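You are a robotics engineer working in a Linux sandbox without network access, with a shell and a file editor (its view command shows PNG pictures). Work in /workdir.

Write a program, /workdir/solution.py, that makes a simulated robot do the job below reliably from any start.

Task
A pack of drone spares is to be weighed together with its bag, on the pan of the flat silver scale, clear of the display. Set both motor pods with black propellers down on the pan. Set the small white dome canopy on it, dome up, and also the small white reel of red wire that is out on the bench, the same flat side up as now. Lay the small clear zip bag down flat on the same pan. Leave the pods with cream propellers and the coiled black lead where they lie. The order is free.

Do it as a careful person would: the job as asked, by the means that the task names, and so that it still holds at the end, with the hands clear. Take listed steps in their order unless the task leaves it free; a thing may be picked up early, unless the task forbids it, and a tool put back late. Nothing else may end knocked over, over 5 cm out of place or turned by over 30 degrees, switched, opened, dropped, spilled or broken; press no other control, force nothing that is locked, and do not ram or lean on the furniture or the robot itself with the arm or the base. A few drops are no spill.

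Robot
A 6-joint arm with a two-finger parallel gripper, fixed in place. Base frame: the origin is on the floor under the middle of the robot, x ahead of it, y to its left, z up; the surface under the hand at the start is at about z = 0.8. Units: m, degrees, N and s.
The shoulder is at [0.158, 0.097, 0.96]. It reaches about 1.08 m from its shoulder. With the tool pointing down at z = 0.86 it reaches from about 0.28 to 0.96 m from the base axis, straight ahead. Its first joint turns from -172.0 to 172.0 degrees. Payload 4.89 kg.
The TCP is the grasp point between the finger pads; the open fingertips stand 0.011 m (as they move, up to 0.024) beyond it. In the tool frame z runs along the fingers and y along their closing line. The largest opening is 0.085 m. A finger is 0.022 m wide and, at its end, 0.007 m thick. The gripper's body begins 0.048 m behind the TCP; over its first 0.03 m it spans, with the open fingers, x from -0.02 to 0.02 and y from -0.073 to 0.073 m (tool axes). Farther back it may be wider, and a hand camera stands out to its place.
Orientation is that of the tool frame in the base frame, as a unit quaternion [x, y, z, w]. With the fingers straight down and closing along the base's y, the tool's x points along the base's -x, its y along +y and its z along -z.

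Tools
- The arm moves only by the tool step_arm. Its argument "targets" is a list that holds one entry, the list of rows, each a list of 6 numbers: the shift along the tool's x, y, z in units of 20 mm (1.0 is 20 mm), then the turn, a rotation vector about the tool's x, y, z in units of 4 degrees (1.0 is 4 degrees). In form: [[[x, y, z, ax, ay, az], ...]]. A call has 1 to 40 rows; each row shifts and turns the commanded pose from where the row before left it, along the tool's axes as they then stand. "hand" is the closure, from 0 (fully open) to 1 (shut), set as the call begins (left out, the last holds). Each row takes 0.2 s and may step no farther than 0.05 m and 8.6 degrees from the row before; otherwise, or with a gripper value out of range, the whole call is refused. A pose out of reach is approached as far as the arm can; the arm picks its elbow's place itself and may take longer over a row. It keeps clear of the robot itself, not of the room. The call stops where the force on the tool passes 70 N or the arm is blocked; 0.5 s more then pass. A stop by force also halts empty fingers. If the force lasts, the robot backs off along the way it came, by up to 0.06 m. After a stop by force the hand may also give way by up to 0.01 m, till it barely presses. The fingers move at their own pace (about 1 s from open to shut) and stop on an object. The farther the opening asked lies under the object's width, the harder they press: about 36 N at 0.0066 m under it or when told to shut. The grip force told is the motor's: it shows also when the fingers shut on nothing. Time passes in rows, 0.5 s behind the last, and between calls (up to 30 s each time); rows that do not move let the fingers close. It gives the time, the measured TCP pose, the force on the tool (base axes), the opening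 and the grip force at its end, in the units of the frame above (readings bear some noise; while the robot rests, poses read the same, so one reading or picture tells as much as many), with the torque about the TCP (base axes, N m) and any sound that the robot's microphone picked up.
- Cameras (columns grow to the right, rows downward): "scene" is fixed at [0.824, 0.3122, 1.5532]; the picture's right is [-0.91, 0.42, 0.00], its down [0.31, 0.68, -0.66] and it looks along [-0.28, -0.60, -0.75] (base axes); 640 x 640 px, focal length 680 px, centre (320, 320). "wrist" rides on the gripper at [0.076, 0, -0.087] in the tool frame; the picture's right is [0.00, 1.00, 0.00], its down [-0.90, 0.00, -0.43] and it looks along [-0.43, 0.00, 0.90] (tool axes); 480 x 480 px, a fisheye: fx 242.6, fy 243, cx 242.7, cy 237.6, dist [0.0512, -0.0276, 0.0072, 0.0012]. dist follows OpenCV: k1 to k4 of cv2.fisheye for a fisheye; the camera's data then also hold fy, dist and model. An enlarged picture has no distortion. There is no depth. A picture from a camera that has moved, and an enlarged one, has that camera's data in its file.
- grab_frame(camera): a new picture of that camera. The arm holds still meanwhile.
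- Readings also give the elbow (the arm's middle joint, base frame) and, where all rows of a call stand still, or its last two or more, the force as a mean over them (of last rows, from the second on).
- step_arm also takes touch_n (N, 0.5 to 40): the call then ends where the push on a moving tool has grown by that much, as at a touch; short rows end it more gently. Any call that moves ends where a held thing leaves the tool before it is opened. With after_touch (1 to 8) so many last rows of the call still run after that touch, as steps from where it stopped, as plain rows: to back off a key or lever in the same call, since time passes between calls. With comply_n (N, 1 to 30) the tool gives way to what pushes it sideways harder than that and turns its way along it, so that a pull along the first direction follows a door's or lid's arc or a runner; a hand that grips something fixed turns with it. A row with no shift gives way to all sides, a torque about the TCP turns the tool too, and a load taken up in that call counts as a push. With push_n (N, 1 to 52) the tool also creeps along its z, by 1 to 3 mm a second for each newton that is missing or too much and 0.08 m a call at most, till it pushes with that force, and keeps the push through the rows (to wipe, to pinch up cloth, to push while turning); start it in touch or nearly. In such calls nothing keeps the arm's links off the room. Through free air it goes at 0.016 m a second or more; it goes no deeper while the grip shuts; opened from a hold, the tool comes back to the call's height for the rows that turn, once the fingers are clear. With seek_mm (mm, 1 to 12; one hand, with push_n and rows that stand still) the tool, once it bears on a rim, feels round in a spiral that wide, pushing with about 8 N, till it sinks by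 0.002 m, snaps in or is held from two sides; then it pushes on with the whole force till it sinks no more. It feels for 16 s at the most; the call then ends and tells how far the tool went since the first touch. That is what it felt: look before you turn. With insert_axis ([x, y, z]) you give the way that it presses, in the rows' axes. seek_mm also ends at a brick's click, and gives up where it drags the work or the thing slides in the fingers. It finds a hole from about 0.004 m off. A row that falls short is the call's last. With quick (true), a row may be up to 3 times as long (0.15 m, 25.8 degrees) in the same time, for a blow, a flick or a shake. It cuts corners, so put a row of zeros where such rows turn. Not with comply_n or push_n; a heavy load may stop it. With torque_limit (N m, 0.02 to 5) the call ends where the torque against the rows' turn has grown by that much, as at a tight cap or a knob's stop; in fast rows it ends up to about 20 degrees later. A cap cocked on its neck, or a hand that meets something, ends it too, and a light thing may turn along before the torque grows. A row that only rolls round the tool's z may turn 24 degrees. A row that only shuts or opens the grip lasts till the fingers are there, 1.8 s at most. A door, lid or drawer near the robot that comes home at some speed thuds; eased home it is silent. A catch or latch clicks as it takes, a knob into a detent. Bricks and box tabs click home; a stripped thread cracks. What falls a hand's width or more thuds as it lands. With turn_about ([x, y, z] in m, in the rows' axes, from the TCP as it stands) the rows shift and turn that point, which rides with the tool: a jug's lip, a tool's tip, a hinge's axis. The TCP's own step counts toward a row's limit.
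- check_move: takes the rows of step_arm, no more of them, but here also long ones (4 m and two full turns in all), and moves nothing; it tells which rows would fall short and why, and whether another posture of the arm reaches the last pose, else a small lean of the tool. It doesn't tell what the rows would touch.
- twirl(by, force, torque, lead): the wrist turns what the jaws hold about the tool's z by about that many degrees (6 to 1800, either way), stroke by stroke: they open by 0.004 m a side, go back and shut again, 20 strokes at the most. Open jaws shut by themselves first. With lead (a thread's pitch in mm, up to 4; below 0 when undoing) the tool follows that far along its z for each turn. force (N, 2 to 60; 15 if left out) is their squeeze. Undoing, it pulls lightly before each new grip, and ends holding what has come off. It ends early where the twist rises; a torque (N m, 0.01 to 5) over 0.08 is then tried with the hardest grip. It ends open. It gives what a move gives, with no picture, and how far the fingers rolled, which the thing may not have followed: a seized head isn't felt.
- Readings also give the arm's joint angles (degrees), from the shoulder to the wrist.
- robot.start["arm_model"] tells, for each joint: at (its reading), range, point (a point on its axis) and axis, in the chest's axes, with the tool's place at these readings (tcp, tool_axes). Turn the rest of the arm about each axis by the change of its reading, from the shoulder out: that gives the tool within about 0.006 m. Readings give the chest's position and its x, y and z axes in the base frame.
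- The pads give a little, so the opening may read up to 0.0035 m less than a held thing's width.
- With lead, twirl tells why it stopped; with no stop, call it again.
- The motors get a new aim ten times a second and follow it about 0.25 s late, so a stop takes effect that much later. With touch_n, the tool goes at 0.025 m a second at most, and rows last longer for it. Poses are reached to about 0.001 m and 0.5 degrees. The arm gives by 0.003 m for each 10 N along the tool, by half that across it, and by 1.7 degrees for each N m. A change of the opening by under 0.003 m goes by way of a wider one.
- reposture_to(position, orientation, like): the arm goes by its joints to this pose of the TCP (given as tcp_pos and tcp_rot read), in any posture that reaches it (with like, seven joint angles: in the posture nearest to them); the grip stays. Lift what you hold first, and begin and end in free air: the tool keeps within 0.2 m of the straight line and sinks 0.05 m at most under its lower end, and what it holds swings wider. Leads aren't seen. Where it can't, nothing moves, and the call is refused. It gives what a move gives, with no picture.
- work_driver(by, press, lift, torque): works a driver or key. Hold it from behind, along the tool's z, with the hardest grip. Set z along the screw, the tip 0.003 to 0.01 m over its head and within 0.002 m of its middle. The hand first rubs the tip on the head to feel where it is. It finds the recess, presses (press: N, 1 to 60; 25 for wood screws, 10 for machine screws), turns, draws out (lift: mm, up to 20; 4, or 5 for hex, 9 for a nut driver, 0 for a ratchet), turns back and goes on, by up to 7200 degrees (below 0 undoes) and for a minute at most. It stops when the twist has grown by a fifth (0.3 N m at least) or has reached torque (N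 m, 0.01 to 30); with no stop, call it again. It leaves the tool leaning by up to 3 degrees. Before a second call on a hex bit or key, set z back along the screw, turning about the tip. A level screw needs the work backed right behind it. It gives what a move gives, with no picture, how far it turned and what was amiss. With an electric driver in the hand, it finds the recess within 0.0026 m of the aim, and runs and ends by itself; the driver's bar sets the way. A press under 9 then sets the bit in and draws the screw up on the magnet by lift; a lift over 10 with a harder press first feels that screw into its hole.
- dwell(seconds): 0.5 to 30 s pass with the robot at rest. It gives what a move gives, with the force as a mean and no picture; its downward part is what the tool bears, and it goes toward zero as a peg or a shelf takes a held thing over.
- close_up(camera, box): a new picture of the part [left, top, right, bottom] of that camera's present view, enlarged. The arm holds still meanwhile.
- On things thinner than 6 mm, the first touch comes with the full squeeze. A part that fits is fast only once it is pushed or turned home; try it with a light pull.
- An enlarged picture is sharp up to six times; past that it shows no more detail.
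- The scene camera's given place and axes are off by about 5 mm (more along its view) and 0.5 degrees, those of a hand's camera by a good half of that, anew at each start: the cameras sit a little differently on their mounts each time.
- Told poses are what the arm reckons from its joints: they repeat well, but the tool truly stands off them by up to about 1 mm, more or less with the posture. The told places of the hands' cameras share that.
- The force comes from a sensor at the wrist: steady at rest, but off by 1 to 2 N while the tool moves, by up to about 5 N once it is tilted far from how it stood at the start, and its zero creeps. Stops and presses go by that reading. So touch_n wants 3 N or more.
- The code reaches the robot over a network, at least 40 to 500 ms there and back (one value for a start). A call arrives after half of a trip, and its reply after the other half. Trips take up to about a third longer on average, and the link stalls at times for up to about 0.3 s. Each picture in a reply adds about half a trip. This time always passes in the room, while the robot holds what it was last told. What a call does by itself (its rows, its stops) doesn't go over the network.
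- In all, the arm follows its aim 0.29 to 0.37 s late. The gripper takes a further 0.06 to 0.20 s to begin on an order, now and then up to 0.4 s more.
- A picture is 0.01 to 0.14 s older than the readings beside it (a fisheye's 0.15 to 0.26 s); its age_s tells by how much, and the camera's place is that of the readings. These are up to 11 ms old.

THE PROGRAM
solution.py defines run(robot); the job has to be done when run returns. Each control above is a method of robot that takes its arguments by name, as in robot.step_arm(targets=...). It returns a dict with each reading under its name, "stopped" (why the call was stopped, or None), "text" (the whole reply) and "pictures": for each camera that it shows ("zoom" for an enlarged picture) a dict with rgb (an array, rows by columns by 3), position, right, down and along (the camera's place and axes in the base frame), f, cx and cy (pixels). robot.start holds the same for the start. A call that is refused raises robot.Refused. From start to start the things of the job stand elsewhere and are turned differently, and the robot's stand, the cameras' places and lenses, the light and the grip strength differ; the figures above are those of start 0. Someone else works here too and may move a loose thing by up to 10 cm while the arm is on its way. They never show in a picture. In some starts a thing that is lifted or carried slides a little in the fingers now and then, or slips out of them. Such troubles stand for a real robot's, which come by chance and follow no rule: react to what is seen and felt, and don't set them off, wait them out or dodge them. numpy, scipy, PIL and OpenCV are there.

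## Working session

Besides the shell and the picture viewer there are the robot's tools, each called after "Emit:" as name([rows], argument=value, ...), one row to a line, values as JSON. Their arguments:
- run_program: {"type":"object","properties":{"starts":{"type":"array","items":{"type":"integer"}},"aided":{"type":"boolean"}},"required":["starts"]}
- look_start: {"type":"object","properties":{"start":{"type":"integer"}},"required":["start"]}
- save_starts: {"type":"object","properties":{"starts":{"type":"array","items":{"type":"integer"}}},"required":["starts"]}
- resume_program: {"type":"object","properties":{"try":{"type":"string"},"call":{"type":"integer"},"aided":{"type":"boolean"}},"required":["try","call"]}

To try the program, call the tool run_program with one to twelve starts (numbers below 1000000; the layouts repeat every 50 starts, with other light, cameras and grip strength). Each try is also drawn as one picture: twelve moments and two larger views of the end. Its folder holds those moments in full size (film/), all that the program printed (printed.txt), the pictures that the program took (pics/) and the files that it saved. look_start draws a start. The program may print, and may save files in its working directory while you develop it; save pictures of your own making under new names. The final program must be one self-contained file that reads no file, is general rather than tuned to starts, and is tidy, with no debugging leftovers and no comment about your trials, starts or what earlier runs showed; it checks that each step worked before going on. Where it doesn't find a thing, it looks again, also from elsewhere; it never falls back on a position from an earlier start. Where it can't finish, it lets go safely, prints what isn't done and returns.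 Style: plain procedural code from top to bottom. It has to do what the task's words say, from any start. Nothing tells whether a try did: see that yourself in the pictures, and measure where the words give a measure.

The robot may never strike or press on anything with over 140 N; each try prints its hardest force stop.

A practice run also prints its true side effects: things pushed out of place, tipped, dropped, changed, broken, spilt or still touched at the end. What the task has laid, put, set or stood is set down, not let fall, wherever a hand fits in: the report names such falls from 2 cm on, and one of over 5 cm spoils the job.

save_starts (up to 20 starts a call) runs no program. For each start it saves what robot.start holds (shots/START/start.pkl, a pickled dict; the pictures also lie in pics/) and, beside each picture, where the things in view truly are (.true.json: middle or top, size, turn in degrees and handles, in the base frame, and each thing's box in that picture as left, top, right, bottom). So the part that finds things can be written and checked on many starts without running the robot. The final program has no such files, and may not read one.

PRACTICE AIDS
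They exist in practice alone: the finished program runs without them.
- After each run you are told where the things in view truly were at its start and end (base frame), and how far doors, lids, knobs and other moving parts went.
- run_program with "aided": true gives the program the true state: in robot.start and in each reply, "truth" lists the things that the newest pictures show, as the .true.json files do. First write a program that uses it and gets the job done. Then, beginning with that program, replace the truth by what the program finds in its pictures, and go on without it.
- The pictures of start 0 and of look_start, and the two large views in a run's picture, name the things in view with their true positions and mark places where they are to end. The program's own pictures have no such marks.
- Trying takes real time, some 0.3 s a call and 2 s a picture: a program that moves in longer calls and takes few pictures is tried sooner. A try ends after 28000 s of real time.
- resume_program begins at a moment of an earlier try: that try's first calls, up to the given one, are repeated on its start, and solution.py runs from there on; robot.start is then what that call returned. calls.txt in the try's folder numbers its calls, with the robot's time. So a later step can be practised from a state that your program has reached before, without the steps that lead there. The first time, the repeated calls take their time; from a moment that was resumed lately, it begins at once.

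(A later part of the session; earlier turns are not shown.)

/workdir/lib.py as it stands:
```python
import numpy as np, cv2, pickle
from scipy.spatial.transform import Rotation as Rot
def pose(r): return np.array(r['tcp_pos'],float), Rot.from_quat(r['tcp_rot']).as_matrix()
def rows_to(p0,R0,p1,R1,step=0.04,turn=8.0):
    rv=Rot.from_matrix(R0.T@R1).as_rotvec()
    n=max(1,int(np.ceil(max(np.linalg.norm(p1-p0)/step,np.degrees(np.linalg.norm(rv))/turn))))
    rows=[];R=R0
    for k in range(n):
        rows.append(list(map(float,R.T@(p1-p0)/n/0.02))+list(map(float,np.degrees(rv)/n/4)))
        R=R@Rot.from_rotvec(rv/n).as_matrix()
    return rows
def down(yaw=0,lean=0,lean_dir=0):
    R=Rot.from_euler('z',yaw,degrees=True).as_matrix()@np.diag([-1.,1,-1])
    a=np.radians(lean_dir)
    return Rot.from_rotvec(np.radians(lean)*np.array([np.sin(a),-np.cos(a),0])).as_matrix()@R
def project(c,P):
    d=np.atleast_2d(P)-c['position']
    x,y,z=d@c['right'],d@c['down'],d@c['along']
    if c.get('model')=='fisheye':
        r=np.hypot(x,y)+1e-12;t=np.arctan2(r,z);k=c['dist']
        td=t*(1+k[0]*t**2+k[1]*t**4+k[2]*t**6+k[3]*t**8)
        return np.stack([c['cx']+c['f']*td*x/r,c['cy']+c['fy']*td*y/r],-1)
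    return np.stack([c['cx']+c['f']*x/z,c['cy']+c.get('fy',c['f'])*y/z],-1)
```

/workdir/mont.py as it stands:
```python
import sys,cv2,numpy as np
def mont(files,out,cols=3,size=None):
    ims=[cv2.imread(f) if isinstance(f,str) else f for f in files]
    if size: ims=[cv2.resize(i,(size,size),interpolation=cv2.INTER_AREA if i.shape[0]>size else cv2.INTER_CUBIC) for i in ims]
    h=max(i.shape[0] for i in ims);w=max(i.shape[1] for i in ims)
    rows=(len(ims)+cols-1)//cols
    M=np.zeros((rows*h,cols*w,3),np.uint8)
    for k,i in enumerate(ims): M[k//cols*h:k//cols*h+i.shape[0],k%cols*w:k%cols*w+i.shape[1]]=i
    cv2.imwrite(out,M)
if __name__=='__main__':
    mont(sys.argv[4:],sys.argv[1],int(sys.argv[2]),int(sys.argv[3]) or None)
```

View /workdir/v/a.png

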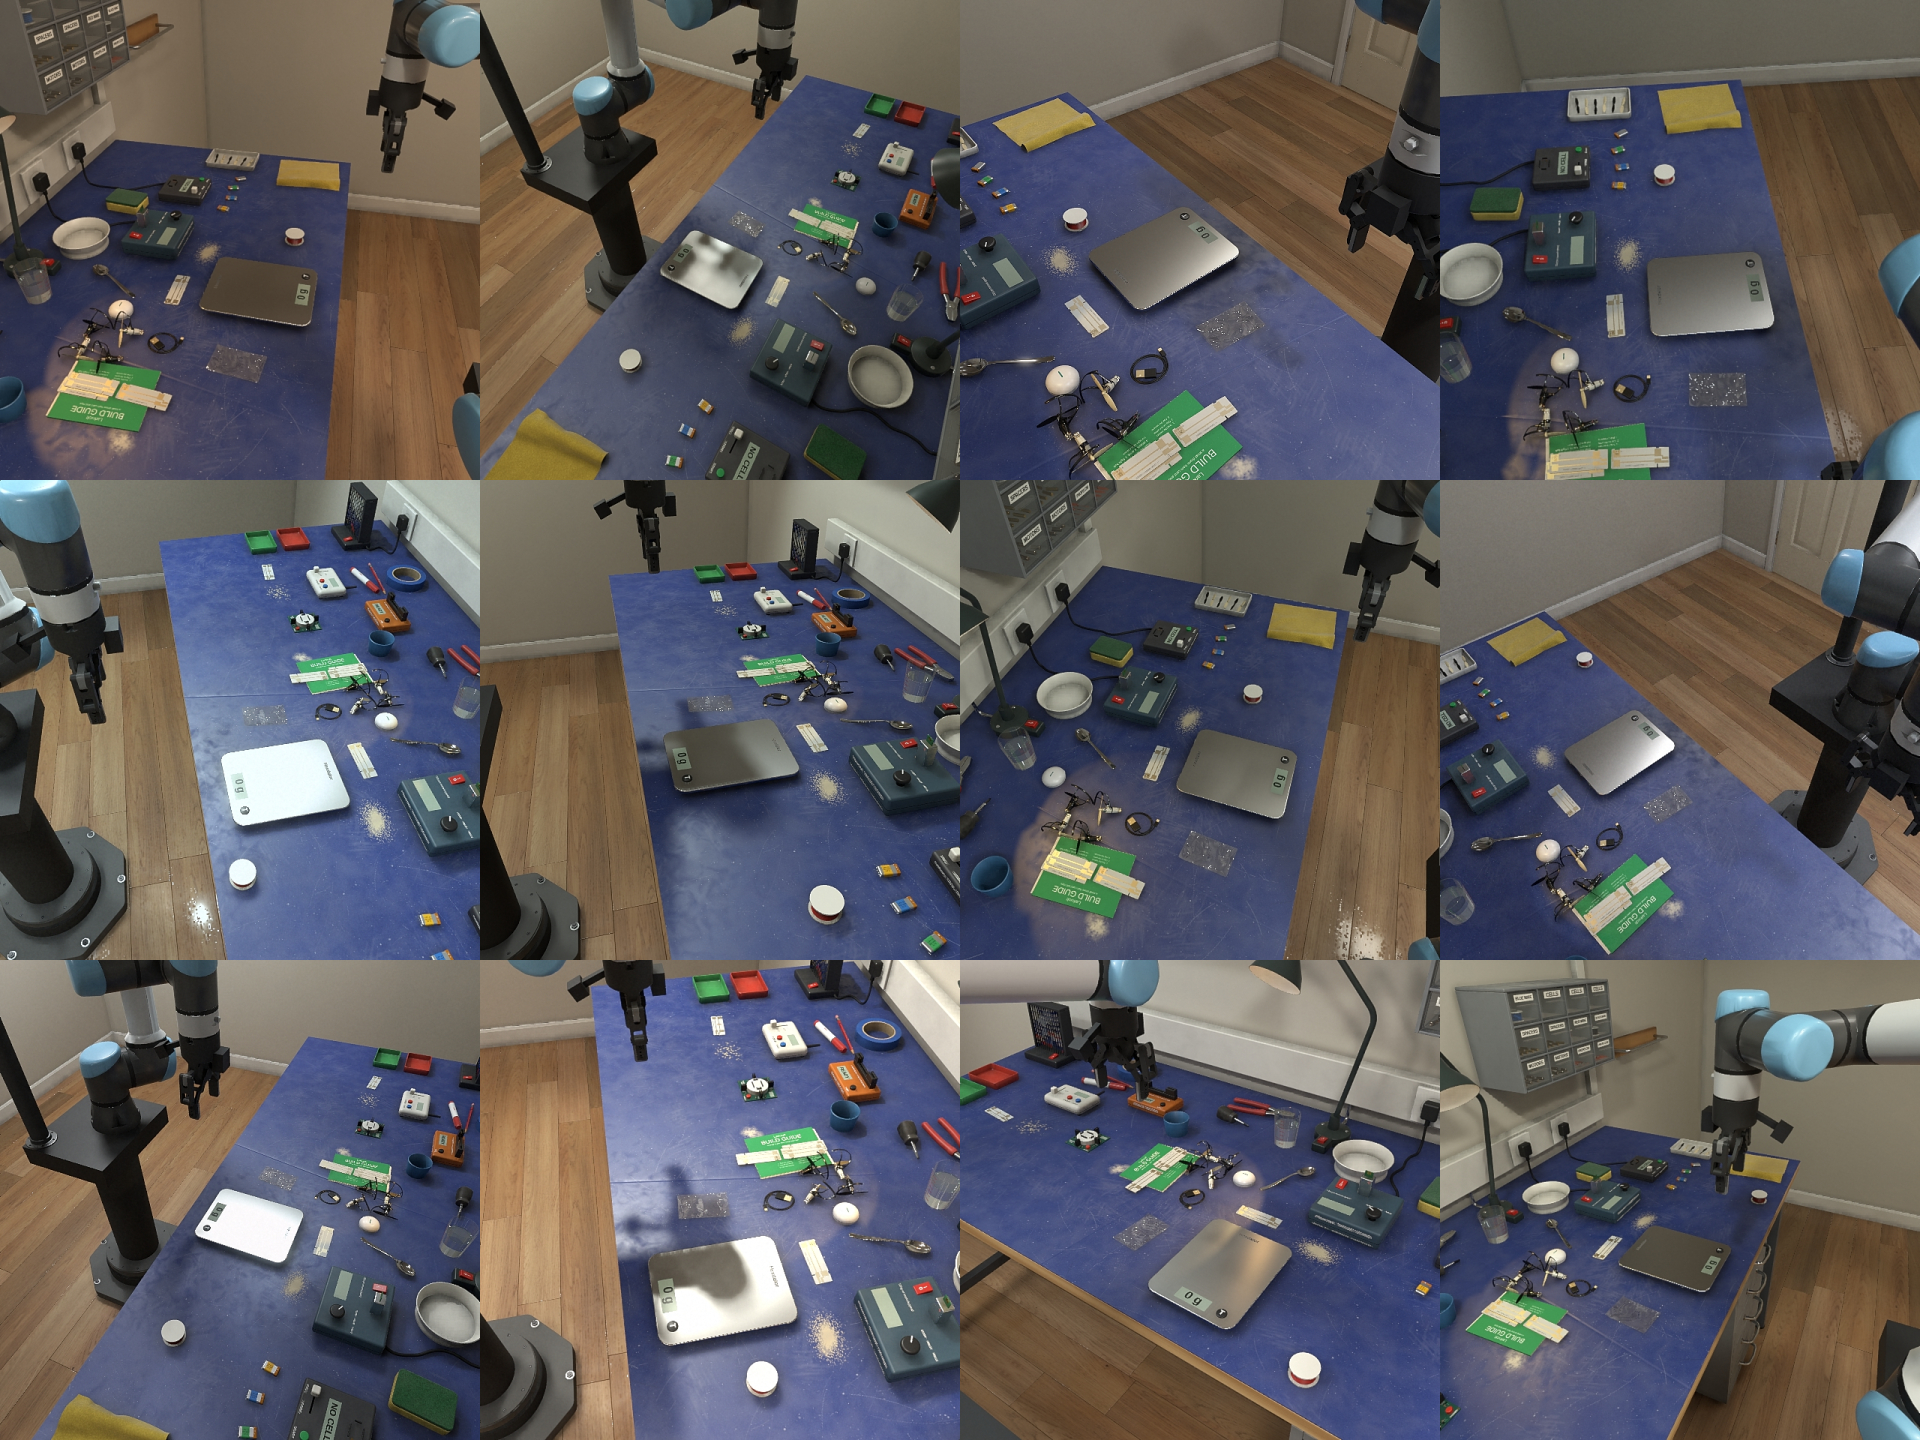

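View /workdir/v/b.png

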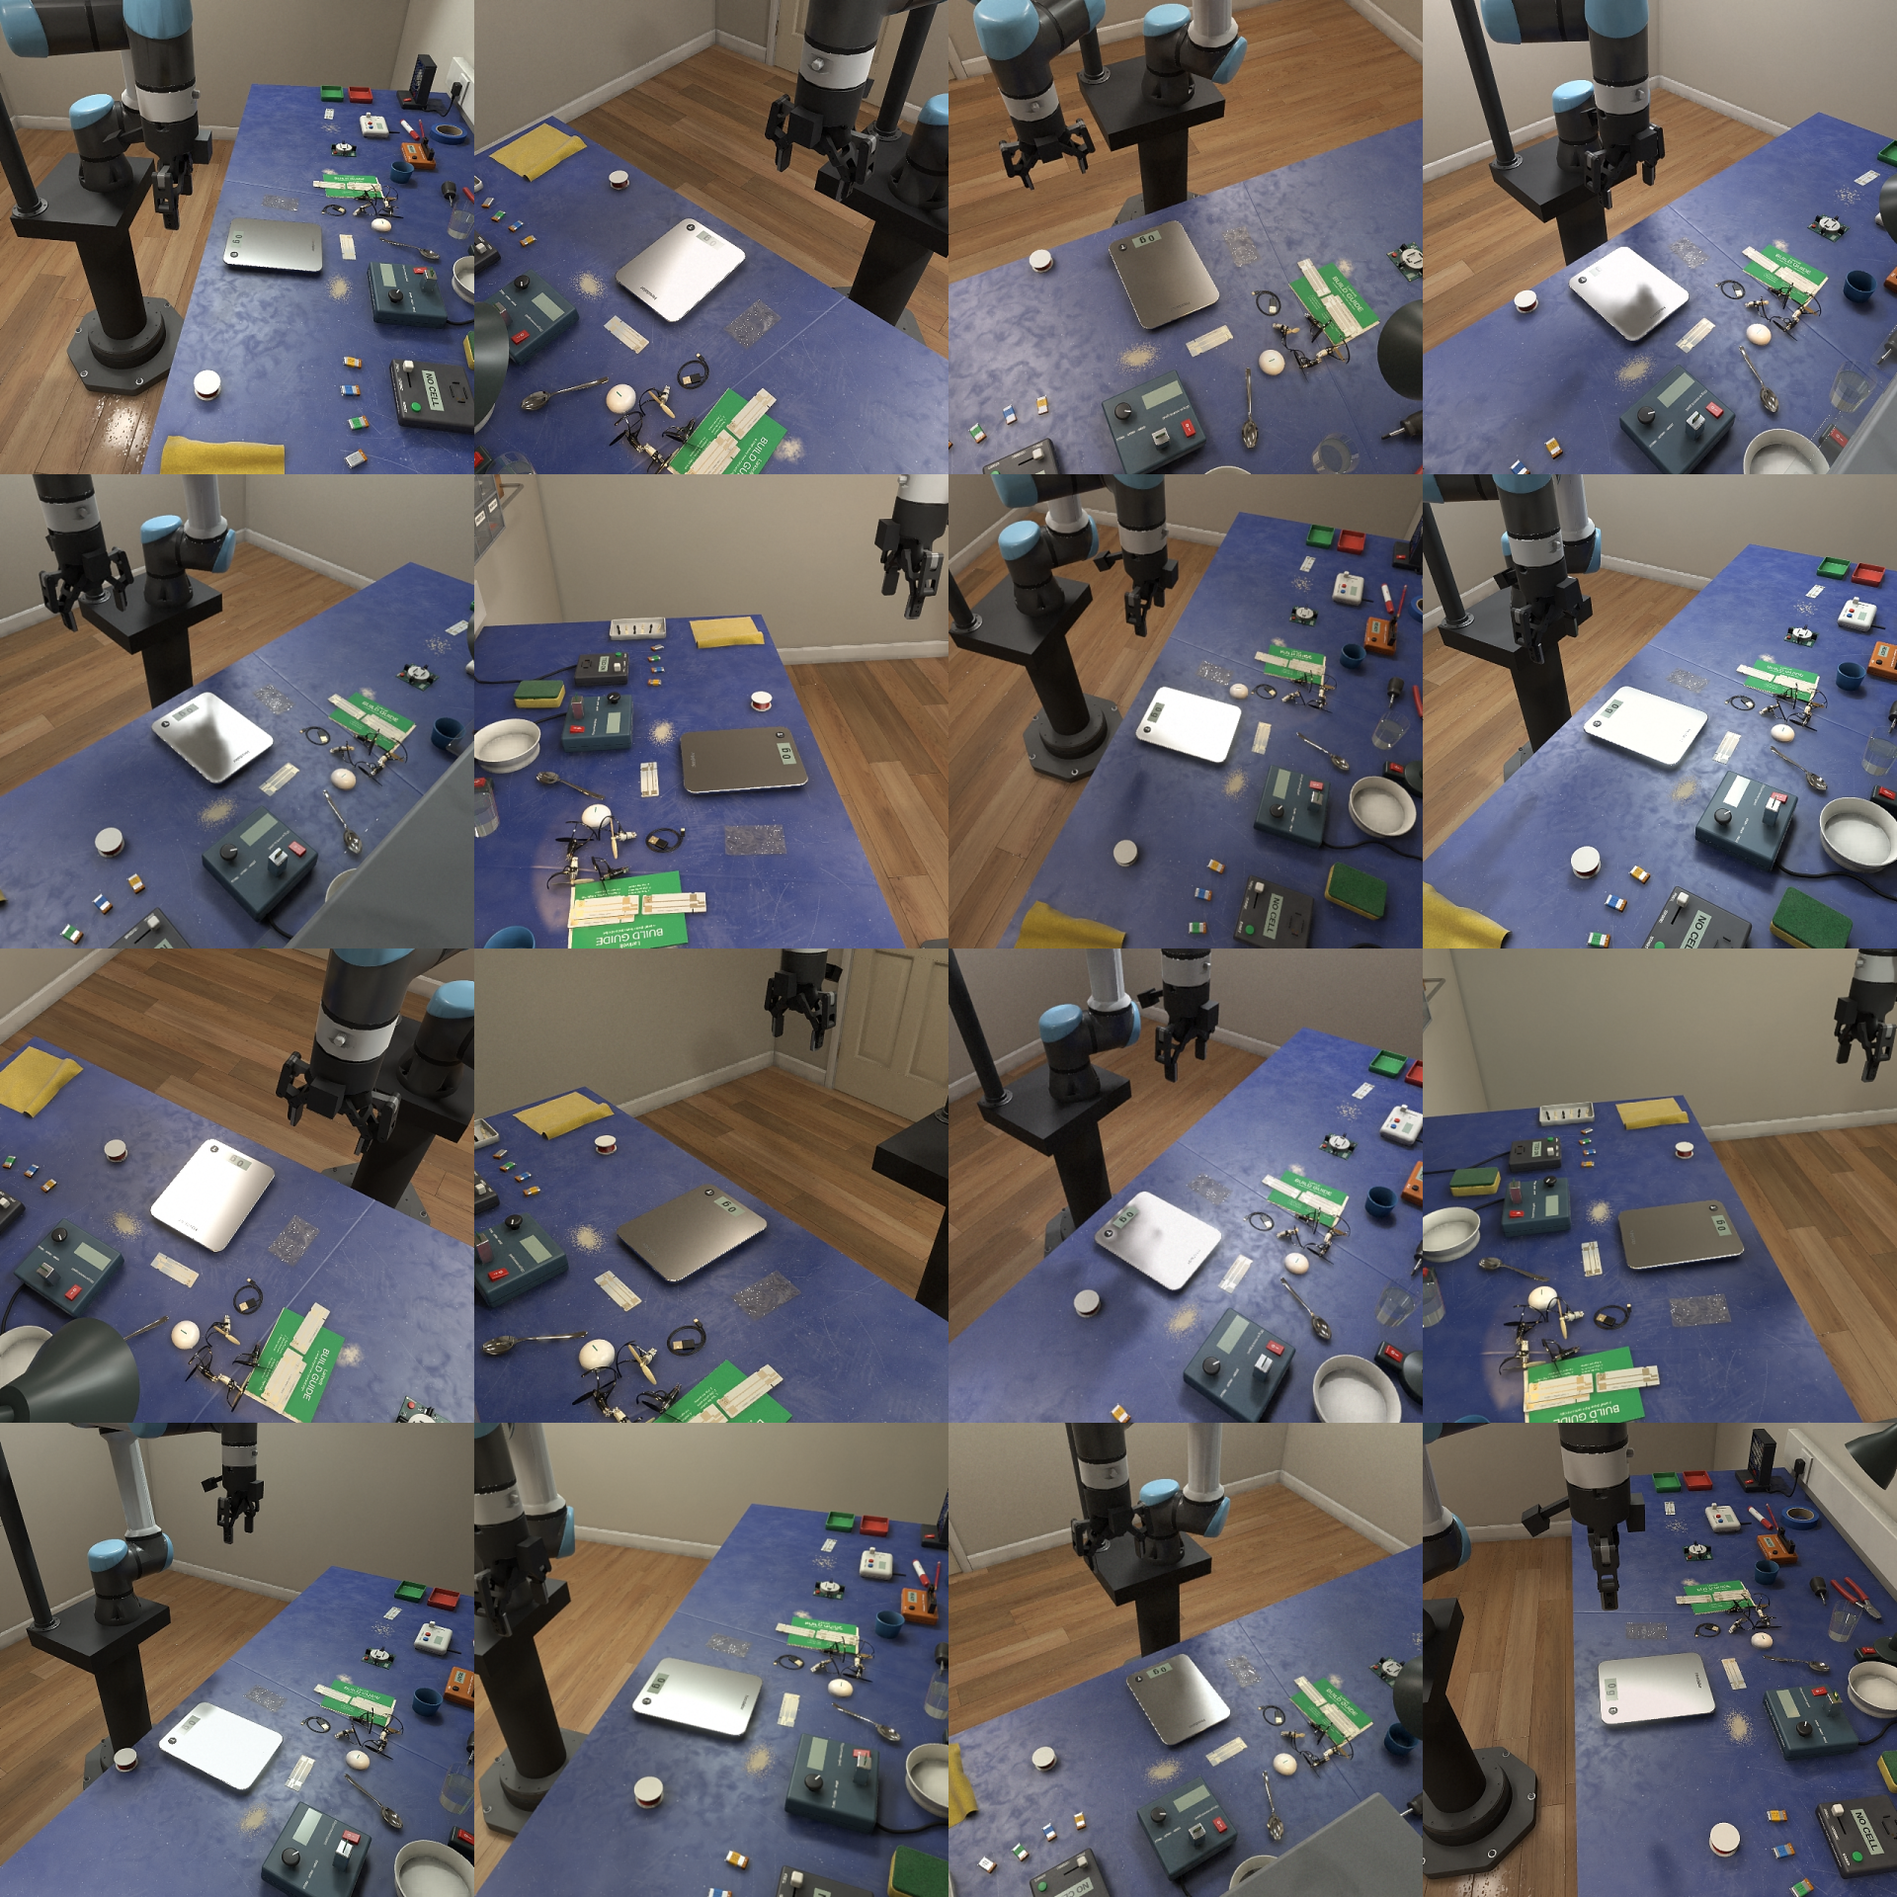

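```bash
cd /workdir; cat > dev.py <<'E'
import json,pickle,numpy as np,cv2
from lib import *
from mont import mont
def start(s): return pickle.load(open(f'shots/{s}/start.pkl','rb'))
def truth(s): return json.load(open(f'shots/{s}/pics/000_scene.true.json'))['things']
def pan(s): return np.array([t for t in truth(s) if t['name']=='bench scale pan'][0]['top'])
def ray(c,u):
    d=c['along']+(u[0]-c['cx'])/c['f']*c['right']+(u[1]-c['cy'])/c['f']*c['down']; return d/np.linalg.norm(d)
def tri(L):
    A=np.zeros((3,3));b=np.zeros(3)
    for o,d in L:
        M=np.eye(3)-np.outer(d,d);A+=M;b+=M@o
    p=np.linalg.solve(A,b);return p,[round(float(np.linalg.norm(np.cross(p-o,d))),4) for o,d in L]
def loadpic(f):
    c=json.load(open(f+'.json'));c={k:(np.array(v) if isinstance(v,list) else v) for k,v in c.items()}
    c['rgb']=cv2.imread(f+'.png')[...,::-1].copy();return c
E
python3 - <<'E'
from dev import *
def T(obs):
    L=[]
    for s,u in obs:
        c=start(s)['pictures']['scene'];o=pan(s)*[1,1,0]
        L.append((c['position']-o,ray(c,u)))
    return tri(L)
print('rim',T([(3,(376,60)),(10,(332,77)),(32,(93,580)),(23,(10,172))]))
print('rimL',T([(3,(349,46)),(10,(301,60))]),T([(3,(404,75)),(10,(363,93))]))
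print('top',T([(3,(397,15)),(10,(350,28)),(39,(640,10))]))
print('glass top',T([(3,(388,186)),(10,(358,243)),(0,(12,535)),(9,(607,400))]))
print('glass bot',T([(3,(387,212)),(10,(358,272)),(0,(30,572)),(9,(592,420))]))
E
```

```text
rim (array([0.3857797 , 0.14360965, 1.17948393]), [0.0076, 0.0029, 0.0093, 0.0071])
rimL (array([0.33124738, 0.16997336, 1.21385945]), [0.0008, 0.0008]) (array([0.37768728, 0.08728575, 1.16648161]), [0.0003, 0.0003])
top (array([0.39685088, 0.12221746, 1.24696254]), [0.0016, 0.0043, 0.0057])
glass top (array([0.4153366 , 0.10591245, 0.88046173]), [0.0014, 0.0009, 0.0046, 0.0027])
glass bot (array([0.42142942, 0.10917178, 0.80674449]), [0.0095, 0.0062, 0.0072, 0.0062])
```

```bash
cd /workdir; cat > exh.py <<'E'
S={}
def step(rows,**k):
    S['r']=S['robot'].step_arm(targets=[rows],**k); return S['r']
def rep(tag):
    r=S['r']; print(tag,r['tcp_pos'],'gap',r['finger_gap'],'grip',r['grip_force'],'F',r.get('mean force',r['ft_force']),r['stopped'],r['time_s'])
def go(p,R,st=0.04,**k):
    p0,R0=pose(S['r']); rows=rows_to(p0,R0,np.array(p,float),R,st)+([] if 'touch_n' in k else [[0]*6]*2)
    while rows:
        step(rows[:40],**k); rows=rows[40:]
        if S['r']['stopped']: break
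def hand(h,n=3,**k): step([[0]*6]*n,hand=h,**k)
def zoom(P,half,cam='wrist'):
    c=S['robot'].grab_frame(camera=cam)['pictures'][cam]
    u=project(c,np.array(P))[0]
    r=S['robot'].close_up(camera=cam,box=[int(u[0]-half),int(u[1]-half),int(u[0]+half),int(u[1]+half)])
    return r
def tr(r,name): return [{k:v for k,v in t.items() if k!='box'} for t in r['truth'] if name in t['name']]
E
cat > ex2.py <<'E'
def run(robot):
    S['robot']=robot;S['r']=robot.start
    go([0.56,0.10,0.86],down())
    for h in [0,0.2,0.4,0.5,0.6,0.7,0.8,0.9,1.0]:
        hand(h,5); go([0.56,0.10,0.83],down()); rep('h %.1f'%h)
        go([0.56,0.10,0.80],down(),0.002,touch_n=4); rep('   touch'); 
        if h==0: print(S['r']['text'])
        step([[0]*6]*3); rep('   rest')
        go([0.56,0.10,0.835],down())
    hand(0.6)
    go([0.567,-0.016,0.86],down(85))
    r=zoom([0.567,-0.016,0.81],60,'scene'); print(tr(r,'zip'))
    go([0.567,-0.016,0.835],down(85))
    go([0.567,-0.016,0.81],down(85),0.002,touch_n=4); rep('bag touch')
    r=zoom([0.567,-0.016,0.81],60,'scene'); print(tr(r,'zip'))
    hand(1.0,8,push_n=5); rep('pinch'); print(S['r']['text'])
    r=zoom([0.567,-0.016,0.81],60,'scene'); print(tr(r,'zip'))
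    go([0.567,-0.016,0.875],down(85),0.01); rep('lift')
    r=zoom([0.567,-0.016,0.84],60,'scene'); print(tr(r,'zip'))
    r=zoom([0.567,-0.016,0.85],150); print(tr(r,'zip'))
    go([0.545,-0.18,0.875],down(0),0.02); rep('carry')
    r=zoom([0.545,-0.18,0.84],60,'scene'); print(tr(r,'zip'))
    go([0.545,-0.18,0.83],down(0),0.003,touch_n=3); rep('put')
    r=zoom([0.545,-0.18,0.83],60,'scene'); print(tr(r,'zip'))
    hand(0.5,5); rep('open')
    r=zoom([0.545,-0.18,0.83],60,'scene'); print(tr(r,'zip'))
    go([0.56,-0.18,0.95],down(0),0.02); 
    r=zoom([0.545,-0.18,0.83],60,'scene'); print(tr(r,'zip'))
    r=zoom([0.545,-0.18,0.82],100); print(tr(r,'zip'))
E
cat lib.py exh.py ex2.py > solution.py
```

```text
(no output)
```

Emit:
run_program(starts=[0], aided=true)

```text
start 0: the program ran to its end; ended at 117 s after 76 calls; force stops 0; side effects: none; picture: runs/004_start0/film.png
truly, at the start (base frame, m): black anticlockwise motor pod middle [0.842, -0.026, 0.818], turned 178.0 degrees; bench scale pan top [0.578, -0.2, 0.818], turned -90.0 degrees; black anticlockwise motor pod middle [0.789, 0.016, 0.821], turned 87.0 degrees; drone canopy middle [0.818, -0.089, 0.809], turned -90.0 degrees; wire reel middle [0.551, -0.471, 0.811], turned 58.0 degrees; zip bag middle [0.567, -0.016, 0.804], its own corners [[0.522, 0.017, 0.805], [0.516, -0.041, 0.806], [0.61, -0.05, 0.804], [0.615, 0.008, 0.805]], 100% lying open; bench scale tare button middle [0.474, -0.255, 0.819], slid to -0.0 (shut 0.0, open 0.002); bench scale middle [0.56, -0.2, 0.809], turned -90.0 degrees; arm card middle [0.732, -0.174, 0.801], turned -88.0 degrees; throttle dial middle [0.8, -0.37, 0.852], turned to 0.0 degrees (shut 0.0, open 120.0); flight cell middle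 [0.718, -0.496, 0.804], turned -7.0 degrees; thrust stand middle [0.83, -0.33, 0.846], turned -90.0 degrees; micro plug middle [0.678, -0.044, 0.802], turned -93.0 degrees; thrust stand switch middle [0.866, -0.282, 0.841], turned to 0.0 degrees (shut 0.0, open 24.0); charging lead middle [0.707, -0.03, 0.801]; flight cell middle [0.71, -0.552, 0.804], turned 6.0 degrees
truly, at the end (base frame, m): black anticlockwise motor pod middle [0.842, -0.026, 0.818], turned 178.0 degrees; bench scale pan top [0.578, -0.2, 0.818], turned -90.0 degrees; black anticlockwise motor pod middle [0.789, 0.016, 0.821], turned 87.0 degrees; drone canopy middle [0.818, -0.089, 0.809], turned -90.0 degrees; wire reel middle [0.551, -0.471, 0.811], turned 58.0 degrees; zip bag middle [0.544, -0.164, 0.826], its own corners [[0.581, -0.155, 0.841], [0.531, -0.147, 0.851], [0.51, -0.187, 0.832], [0.543, -0.193, 0.841]], 52% lying open; bench scale middle [0.56, -0.2, 0.809], turned -90.0 degrees; bench scale tare button middle [0.474, -0.255, 0.819], slid to -0.0 (shut 0.0, open 0.002); arm card middle [0.732, -0.174, 0.801], turned -88.0 degrees; micro plug middle [0.678, -0.044, 0.802], turned -93.0 degrees; charging lead middle [0.707, -0.03, 0.801]; USB plug middle [0.718, -0.026, 0.803], turned -124.0 degrees; white clockwise motor pod middle [0.778, -0.048, 0.816], turned -63.0 degrees; propeller middle [0.786, -0.027, 0.821], turned to 0.0 degrees (shut 0.0, open 360.0); throttle dial middle [0.8, -0.37, 0.852], turned to 0.0 degrees (shut 0.0, open 120.0); arm card middle [0.697, 0.084, 0.804], turned 177.0 degrees
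truly, parts that move: bench scale tare button slides from 0 (shut) to 2 (open) mm: -0 at the start, -0 to -0 on the way, -0 at the end; throttle dial turns from 0 (shut) to 120 (open) degrees: 0 at the start, 0 to 0 on the way, 0 at the end; thrust stand switch turns from 0 (shut) to 24 (open) degrees: 0 at the start, 0 to 0 on the way, 0 at the end; guide cover turns from 0 (shut) to 178 (open) degrees: -0 at the start, -0 to -0 on the way, -0 at the end; hub power key slides from 0 (shut) to 2 (open) mm: -0 at the start, -0 to -0 on the way, -0 at the end; propeller turns from 0 (shut) to 360 (open) degrees: 0 at the start, 0 to 0 on the way, 0 at the end
, -0.038, 0.858], [0.597, -0.007, 0.853], [0.553, 0.015, 0.866], [0.547, -0.038, 0.851]], 'top_z': 0.877, 'own_corners': [[0.553, 0.015, 0.866], [0.555, -0.036, 0.877], [0.598, -0.038, 0.858], [0.594, -0.012, 0.866]], 'lies_open': 0.46}]
[{'name': 'zip bag', 'centre': [0.567, -0.017, 0.853], 'corners': [[0.598, -0.038, 0.858], [0.597, -0.007, 0.853], [0.548, 0.01, 0.857], [0.547, -0.038, 0.851]], 'top_z': 0.877, 'own_corners': [[0.553, 0.015, 0.866], [0.555, -0.036, 0.877], [0.598, -0.038, 0.858], [0.594, -0.012, 0.866]], 'lies_open': 0.46}]
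carry [0.5443, -0.1796, 0.8743] gap 0.0017 grip 12.2 F [-0.19, 0.41, 0.05] None 105.7
[{'name': 'zip bag', 'centre': [0.543, -0.18, 0.854], 'corners': [[0.555, -0.209, 0.855], [0.575, -0.161, 0.868], [0.521, -0.164, 0.852], [0.525, -0.213, 0.858]], 'top_z': 0.878, 'own_corners': [[0.575, -0.161, 0.868], [0.524, -0.171, 0.878], [0.525, -0.213, 0.858], [0.551, -0.205, 0.868]], 'lies_open': 0.45}]
put [0.5457, -0.1803, 0.843] gap 0.0017 grip 11.8 F [-0.5, 0.1, 1.4] stopped in row 13: the force on the tool changed by as much as was asked; the commanded pose now lies on the row's line, as far along as the tool got 109.5
[{'name': 'zip bag', 'centre': [0.545, -0.181, 0.825], 'corners': [[0.576, -0.164, 0.837], [0.526, -0.161, 0.821], [0.525, -0.211, 0.833], [0.557, -0.21, 0.825]], 'top_z': 0.846, 'own_corners': [[0.576, -0.164, 0.837], [0.527, -0.174, 0.846], [0.525, -0.211, 0.833], [0.552, -0.205, 0.838]], 'lies_open': 0.46}]
open [0.5458, -0.1803, 0.8431] gap 0.0428 grip 0.0 F [0.06, -0.09, 0.44] None 112.5
[{'name': 'zip bag', 'centre': [0.545, -0.164, 0.826], 'corners': [[0.576, -0.142, 0.841], [0.526, -0.143, 0.826], [0.523, -0.198, 0.833], [0.558, -0.196, 0.828]], 'top_z': 0.85, 'own_corners': [[0.576, -0.142, 0.841], [0.527, -0.153, 0.85], [0.523, -0.198, 0.833], [0.555, -0.191, 0.842]], 'lies_open': 0.53}]
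[{'name': 'zip bag', 'centre': [0.544, -0.164, 0.826], 'corners': [[0.581, -0.155, 0.841], [0.534, -0.137, 0.828], [0.51, -0.187, 0.832], [0.544, -0.198, 0.827]], 'top_z': 0.851, 'own_corners': [[0.581, -0.155, 0.841], [0.531, -0.147, 0.851], [0.51, -0.187, 0.832], [0.543, -0.193, 0.841]], 'lies_open': 0.52}]
[{'name': 'zip bag', 'centre': [0.544, -0.164, 0.826], 'corners': [[0.581, -0.155, 0.841], [0.534, -0.137, 0.828], [0.51, -0.187, 0.832], [0.544, -0.198, 0.827]], 'top_z': 0.851, 'own_corners': [[0.581, -0.155, 0.841], [0.531, -0.147, 0.851], [0.51, -0.187, 0.832], [0.543, -0.193, 0.841]], 'lies_open': 0.52}]
```

```bash
cd /workdir/runs/004_start0; cut -c1-190 printed.txt | grep -v "^\[{" | head -64;  python3 ../../mont.py ../../v/a.png 5 384 pics/*zoom.png
```

```text
h 0.0 [0.5603, 0.0995, 0.8301] gap 0.0853 grip 0.1 F [0.33, 0.39, -0.26] None 6.6
   touch [0.5606, 0.0995, 0.8106] gap 0.0853 grip 0.3 F [-0.1, 0.7, 0.7] stopped in row 13: the force on the tool changed by as much as was asked; the commanded pose now lies on the row's li
time_s: 9.8
tcp_pos: [0.5606, 0.0995, 0.8106]
tcp_rot: [0.0, 1.0, 0.0, 0.0]
ft_force: [-0.1, 0.7, 0.7]
torque: [-0.08, 0.0, 0.0]
finger_gap: 0.0853
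grip_force: 0.3
joint angles: [-4.0, 20.3, 0.0, 121.0, 141.3, 90.0, -3.9]
elbow: [0.208, -0.0032, 1.359]
joints allow a turn about the tool's z of: [170.0, -170.0]
chest position: [-0.0, 0.0001, 0.96]
chest axes: [[1.0, 0.0, 0.0], [0.0, 1.0, 0.0], [0.0, 0.0, 1.0]]
stopped in row 13: the force on the tool changed by as much as was asked; the commanded pose now lies on the row's line, as far along as the tool got
   rest [0.5606, 0.0994, 0.8106] gap 0.0853 grip 0.1 F [-0.07, 0.63, 0.65] None 11.3
h 0.2 [0.5594, 0.1, 0.8305] gap 0.0685 grip 0.1 F [0.3, 0.44, -0.07] None 16.4
   touch [0.5602, 0.0995, 0.8165] gap 0.0685 grip 0.0 F [-0.2, 0.4, 0.3] stopped in row 10: the force on the tool changed by as much as was asked; the commanded pose now lies on the row's li
   rest [0.5602, 0.0995, 0.8165] gap 0.0685 grip 0.1 F [-0.37, 0.5, 0.17] None 20.4
h 0.4 [0.5599, 0.1004, 0.83] gap 0.0512 grip 0.0 F [-0.27, 0.32, 0.34] None 25.6
   touch [0.5604, 0.1005, 0.8205] gap 0.0512 grip 0.1 F [-0.3, 0.1, 0.3] stopped in row 8: the force on the tool changed by as much as was asked; the commanded pose now lies on the row's lin
   rest [0.5604, 0.1005, 0.8205] gap 0.0512 grip 0.0 F [-0.16, 0.27, 0.11] None 29.2
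h 0.5 [0.5596, 0.1, 0.8299] gap 0.0424 grip 0.1 F [0.2, 0.36, 0.62] None 34.5
   touch [0.5599, 0.0997, 0.822] gap 0.0424 grip 0.0 F [0.5, 0.6, 1.4] stopped in row 6: the force on the tool changed by as much as was asked; the commanded pose now lies on the row's line,
   rest [0.5599, 0.0997, 0.822] gap 0.0424 grip 0.0 F [0.52, 0.75, 1.07] None 37.8
h 0.6 [0.5603, 0.1004, 0.8298] gap 0.0344 grip 0.0 F [-0.43, 0.12, 0.3] None 42.9
   touch [0.5609, 0.1001, 0.823] gap 0.0344 grip 0.0 F [-0.2, 0.2, 0.3] stopped in row 6: the force on the tool changed by as much as was asked; the commanded pose now lies on the row's line
   rest [0.5609, 0.1001, 0.823] gap 0.0344 grip 0.1 F [-0.15, 0.21, 0.31] None 46.3
h 0.7 [0.5599, 0.1006, 0.8296] gap 0.0252 grip 0.0 F [-0.09, 0.2, 0.47] None 51.2
   touch [0.5602, 0.1006, 0.8235] gap 0.0252 grip 0.2 F [-0.5, 0.6, 0.5] stopped in row 6: the force on the tool changed by as much as was asked; the commanded pose now lies on the row's lin
   rest [0.5601, 0.1006, 0.8235] gap 0.0252 grip 0.0 F [-0.27, 0.57, 0.41] None 54.5
h 0.8 [0.5602, 0.1004, 0.8298] gap 0.0172 grip 0.2 F [0.26, 0.18, 0.19] None 59.4
   touch [0.5605, 0.1004, 0.824] gap 0.0172 grip 0.1 F [0.0, 0.9, 0.5] stopped in row 6: the force on the tool changed by as much as was asked; the commanded pose now lies on the row's line,
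   rest [0.5605, 0.1004, 0.824] gap 0.0172 grip 0.0 F [-0.07, 0.8, 0.47] None 62.6
h 0.9 [0.56, 0.0997, 0.8306] gap 0.0088 grip 0.0 F [0.22, 0.41, 0.07] None 67.7
   touch [0.56, 0.0998, 0.8241] gap 0.0088 grip 0.0 F [-0.6, 1.1, 0.5] stopped in row 6: the force on the tool changed by as much as was asked; the commanded pose now lies on the row's line,
   rest [0.56, 0.0998, 0.8241] gap 0.0088 grip 0.1 F [-0.54, 1.27, 0.52] None 71.0
h 1.0 [0.5601, 0.1005, 0.8295] gap 0.0 grip 28.6 F [0.38, 0.58, 0.07] None 76.0
   touch [0.5605, 0.1003, 0.8236] gap 0.0 grip 29.3 F [0.7, 0.3, 0.4] stopped in row 5: the force on the tool changed by as much as was asked; the commanded pose now lies on the row's line, 
   rest [0.5605, 0.1003, 0.8236] gap 0.0 grip 28.9 F [0.66, 0.21, 0.26] None 79.2
bag touch [0.567, -0.0158, 0.8239] gap 0.034 grip 0.0 F [-0.1, 0.7, 1.1] stopped in row 8: the force on the tool changed by as much as was asked; the commanded pose now lies on the row's lin
pinch [0.5675, -0.0156, 0.8248] gap 0.0017 grip 12.2 F [-1.44, 0.16, 4.94] None 98.3
time_s: 98.3
tcp_pos: [0.5675, -0.0156, 0.8248]
tcp_rot: [-0.676, 0.737, -0.002, -0.001]
ft_force: [-1.4, 0.0, 5.6]
mean force: [-1.44, 0.16, 4.94]
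torque: [0.07, 0.0, 0.02]
finger_gap: 0.0017
grip_force: 12.2
joint angles: [-17.0, 18.3, 0.0, 120.9, 139.3, 90.2, -102.0]
elbow: [0.19, -0.0319, 1.3629]
joints allow a turn about the tool's z of: [270.0, -70.0]
chest position: [-0.0001, 0.0001, 0.96]
chest axes: [[1.0, 0.0, 0.0001], [0.0, 1.0, 0.0], [-0.0001, 0.0, 1.0]]
lift [0.5664, -0.0164, 0.8733] gap 0.0017 grip 12.1 F [-0.32, 0.59, -0.28] None 101.3
carry [0.5443, -0.1796, 0.8743] gap 0.0017 grip 12.2 F [-0.19, 0.41, 0.05] None 105.7
put [0.5457, -0.1803, 0.843] gap 0.0017 grip 11.8 F [-0.5, 0.1, 1.4] stopped in row 13: the force on the tool changed by as much as was asked; the commanded pose now lies on the row's line, 
open [0.5458, -0.1803, 0.8431] gap 0.0428 grip 0.0 F [0.06, -0.09, 0.44] None 112.5
```

View /workdir/v/a.png

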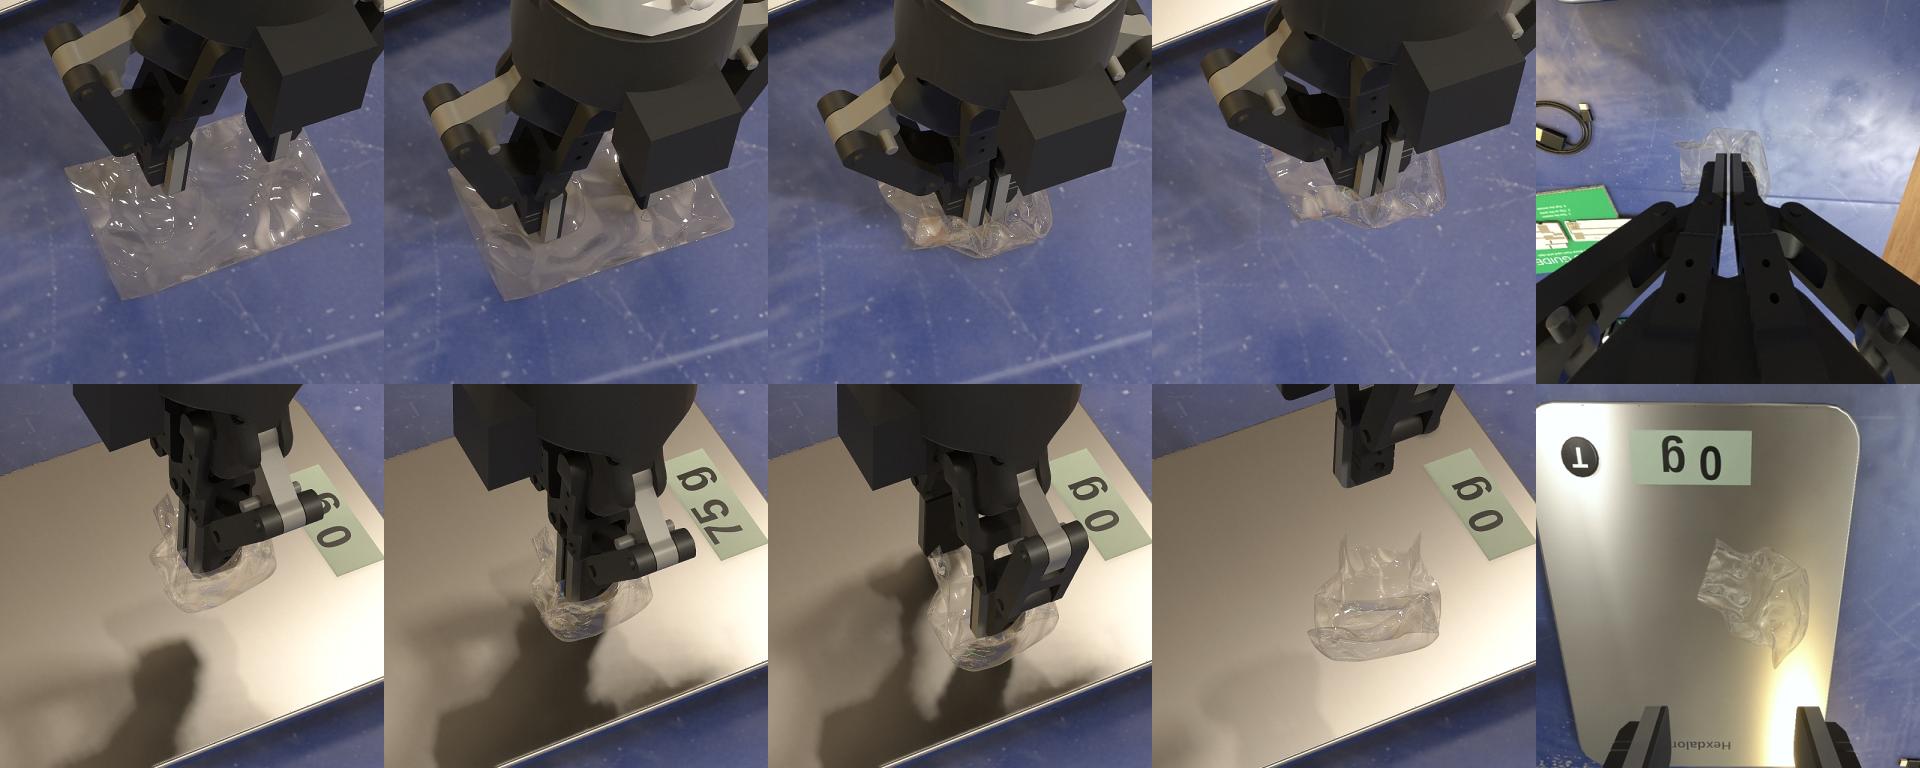

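```bash
cd /workdir; python3 - <<'E'
from dev import *
open('idx.py','w').write('IDX='+str({tuple(start(s)['tcp_pos'][:2]):s for s in range(40)})+'\n')
E
cat >> exh.py <<'E'
def H(gap): return float(np.clip(np.interp(gap,[0,0.0088,0.0172,0.0252,0.0344,0.0424,0.0512,0.0685,0.0853],[1,.9,.8,.7,.6,.5,.4,.2,0]),0,1))
def bag(tag,r=None):
    t=tr(r or S['r'],'zip')
    if t: t=t[0]; print('  ',tag,t['centre'],'top',t['top_z'],'open',t['lies_open'],'cz',[c[2] for c in t['own_corners']],'gap',S['r']['finger_gap'],'z',S['r']['tcp_pos'][2])
    else: print('  ',tag,'none')
E
cat > ex3.py <<'E'
def run(robot):
    S['robot']=robot;S['r']=robot.start
    s=IDX[tuple(robot.start['tcp_pos'][:2])]
    gap,yaw,du,dv,push,ropen=[(0.012,85,0,0,5,0.014),(0.008,85,0,0,5,0.010),(0.020,85,0,0,5,0.024),(0.014,85,0.045,0,4,0.014),(0.012,-5,0,0,5,0.014),(0.034,85,0,0,3,0.04)][s%6]
    print('variant',gap,yaw,du,dv,push,ropen)
    b=np.array(tr(S['r'],'zip')[0]['centre']);pan=np.array(tr(S['r'],'scale pan')[0]['top'])
    ax=np.array([np.cos(np.radians(-5.5)),np.sin(np.radians(-5.5)),0])
    g=b+du*ax
    R=down(yaw)
    go([g[0],g[1],0.9],R,hand=H(gap)); go([g[0],g[1],0.835],R)
    go([g[0],g[1],0.81],R,0.002,touch_n=3); bag('touch')
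    hand(1.0,6,push_n=push); bag('pinch')
    bag('pinch',zoom([b[0],b[1],0.81],45,'scene'))
    go([g[0],g[1],0.875],R,0.01); bag('lift')
    bag('lift',zoom([b[0],b[1],0.85],45,'scene'))
    q=pan+du*ax
    go([q[0],q[1],0.875],R,0.02)
    go([q[0],q[1],0.83],R,0.003,touch_n=3); bag('put')
    hand(H(ropen),6,push_n=push); bag('open')
    bag('open',zoom(pan,45,'scene'))
    go([q[0],q[1],0.86],R,0.005); go([q[0],q[1],0.95],R)
    bag('end',zoom(pan,45,'scene'))
E
cat lib.py idx.py exh.py ex3.py > solution.py
```

```text
(no output)
```

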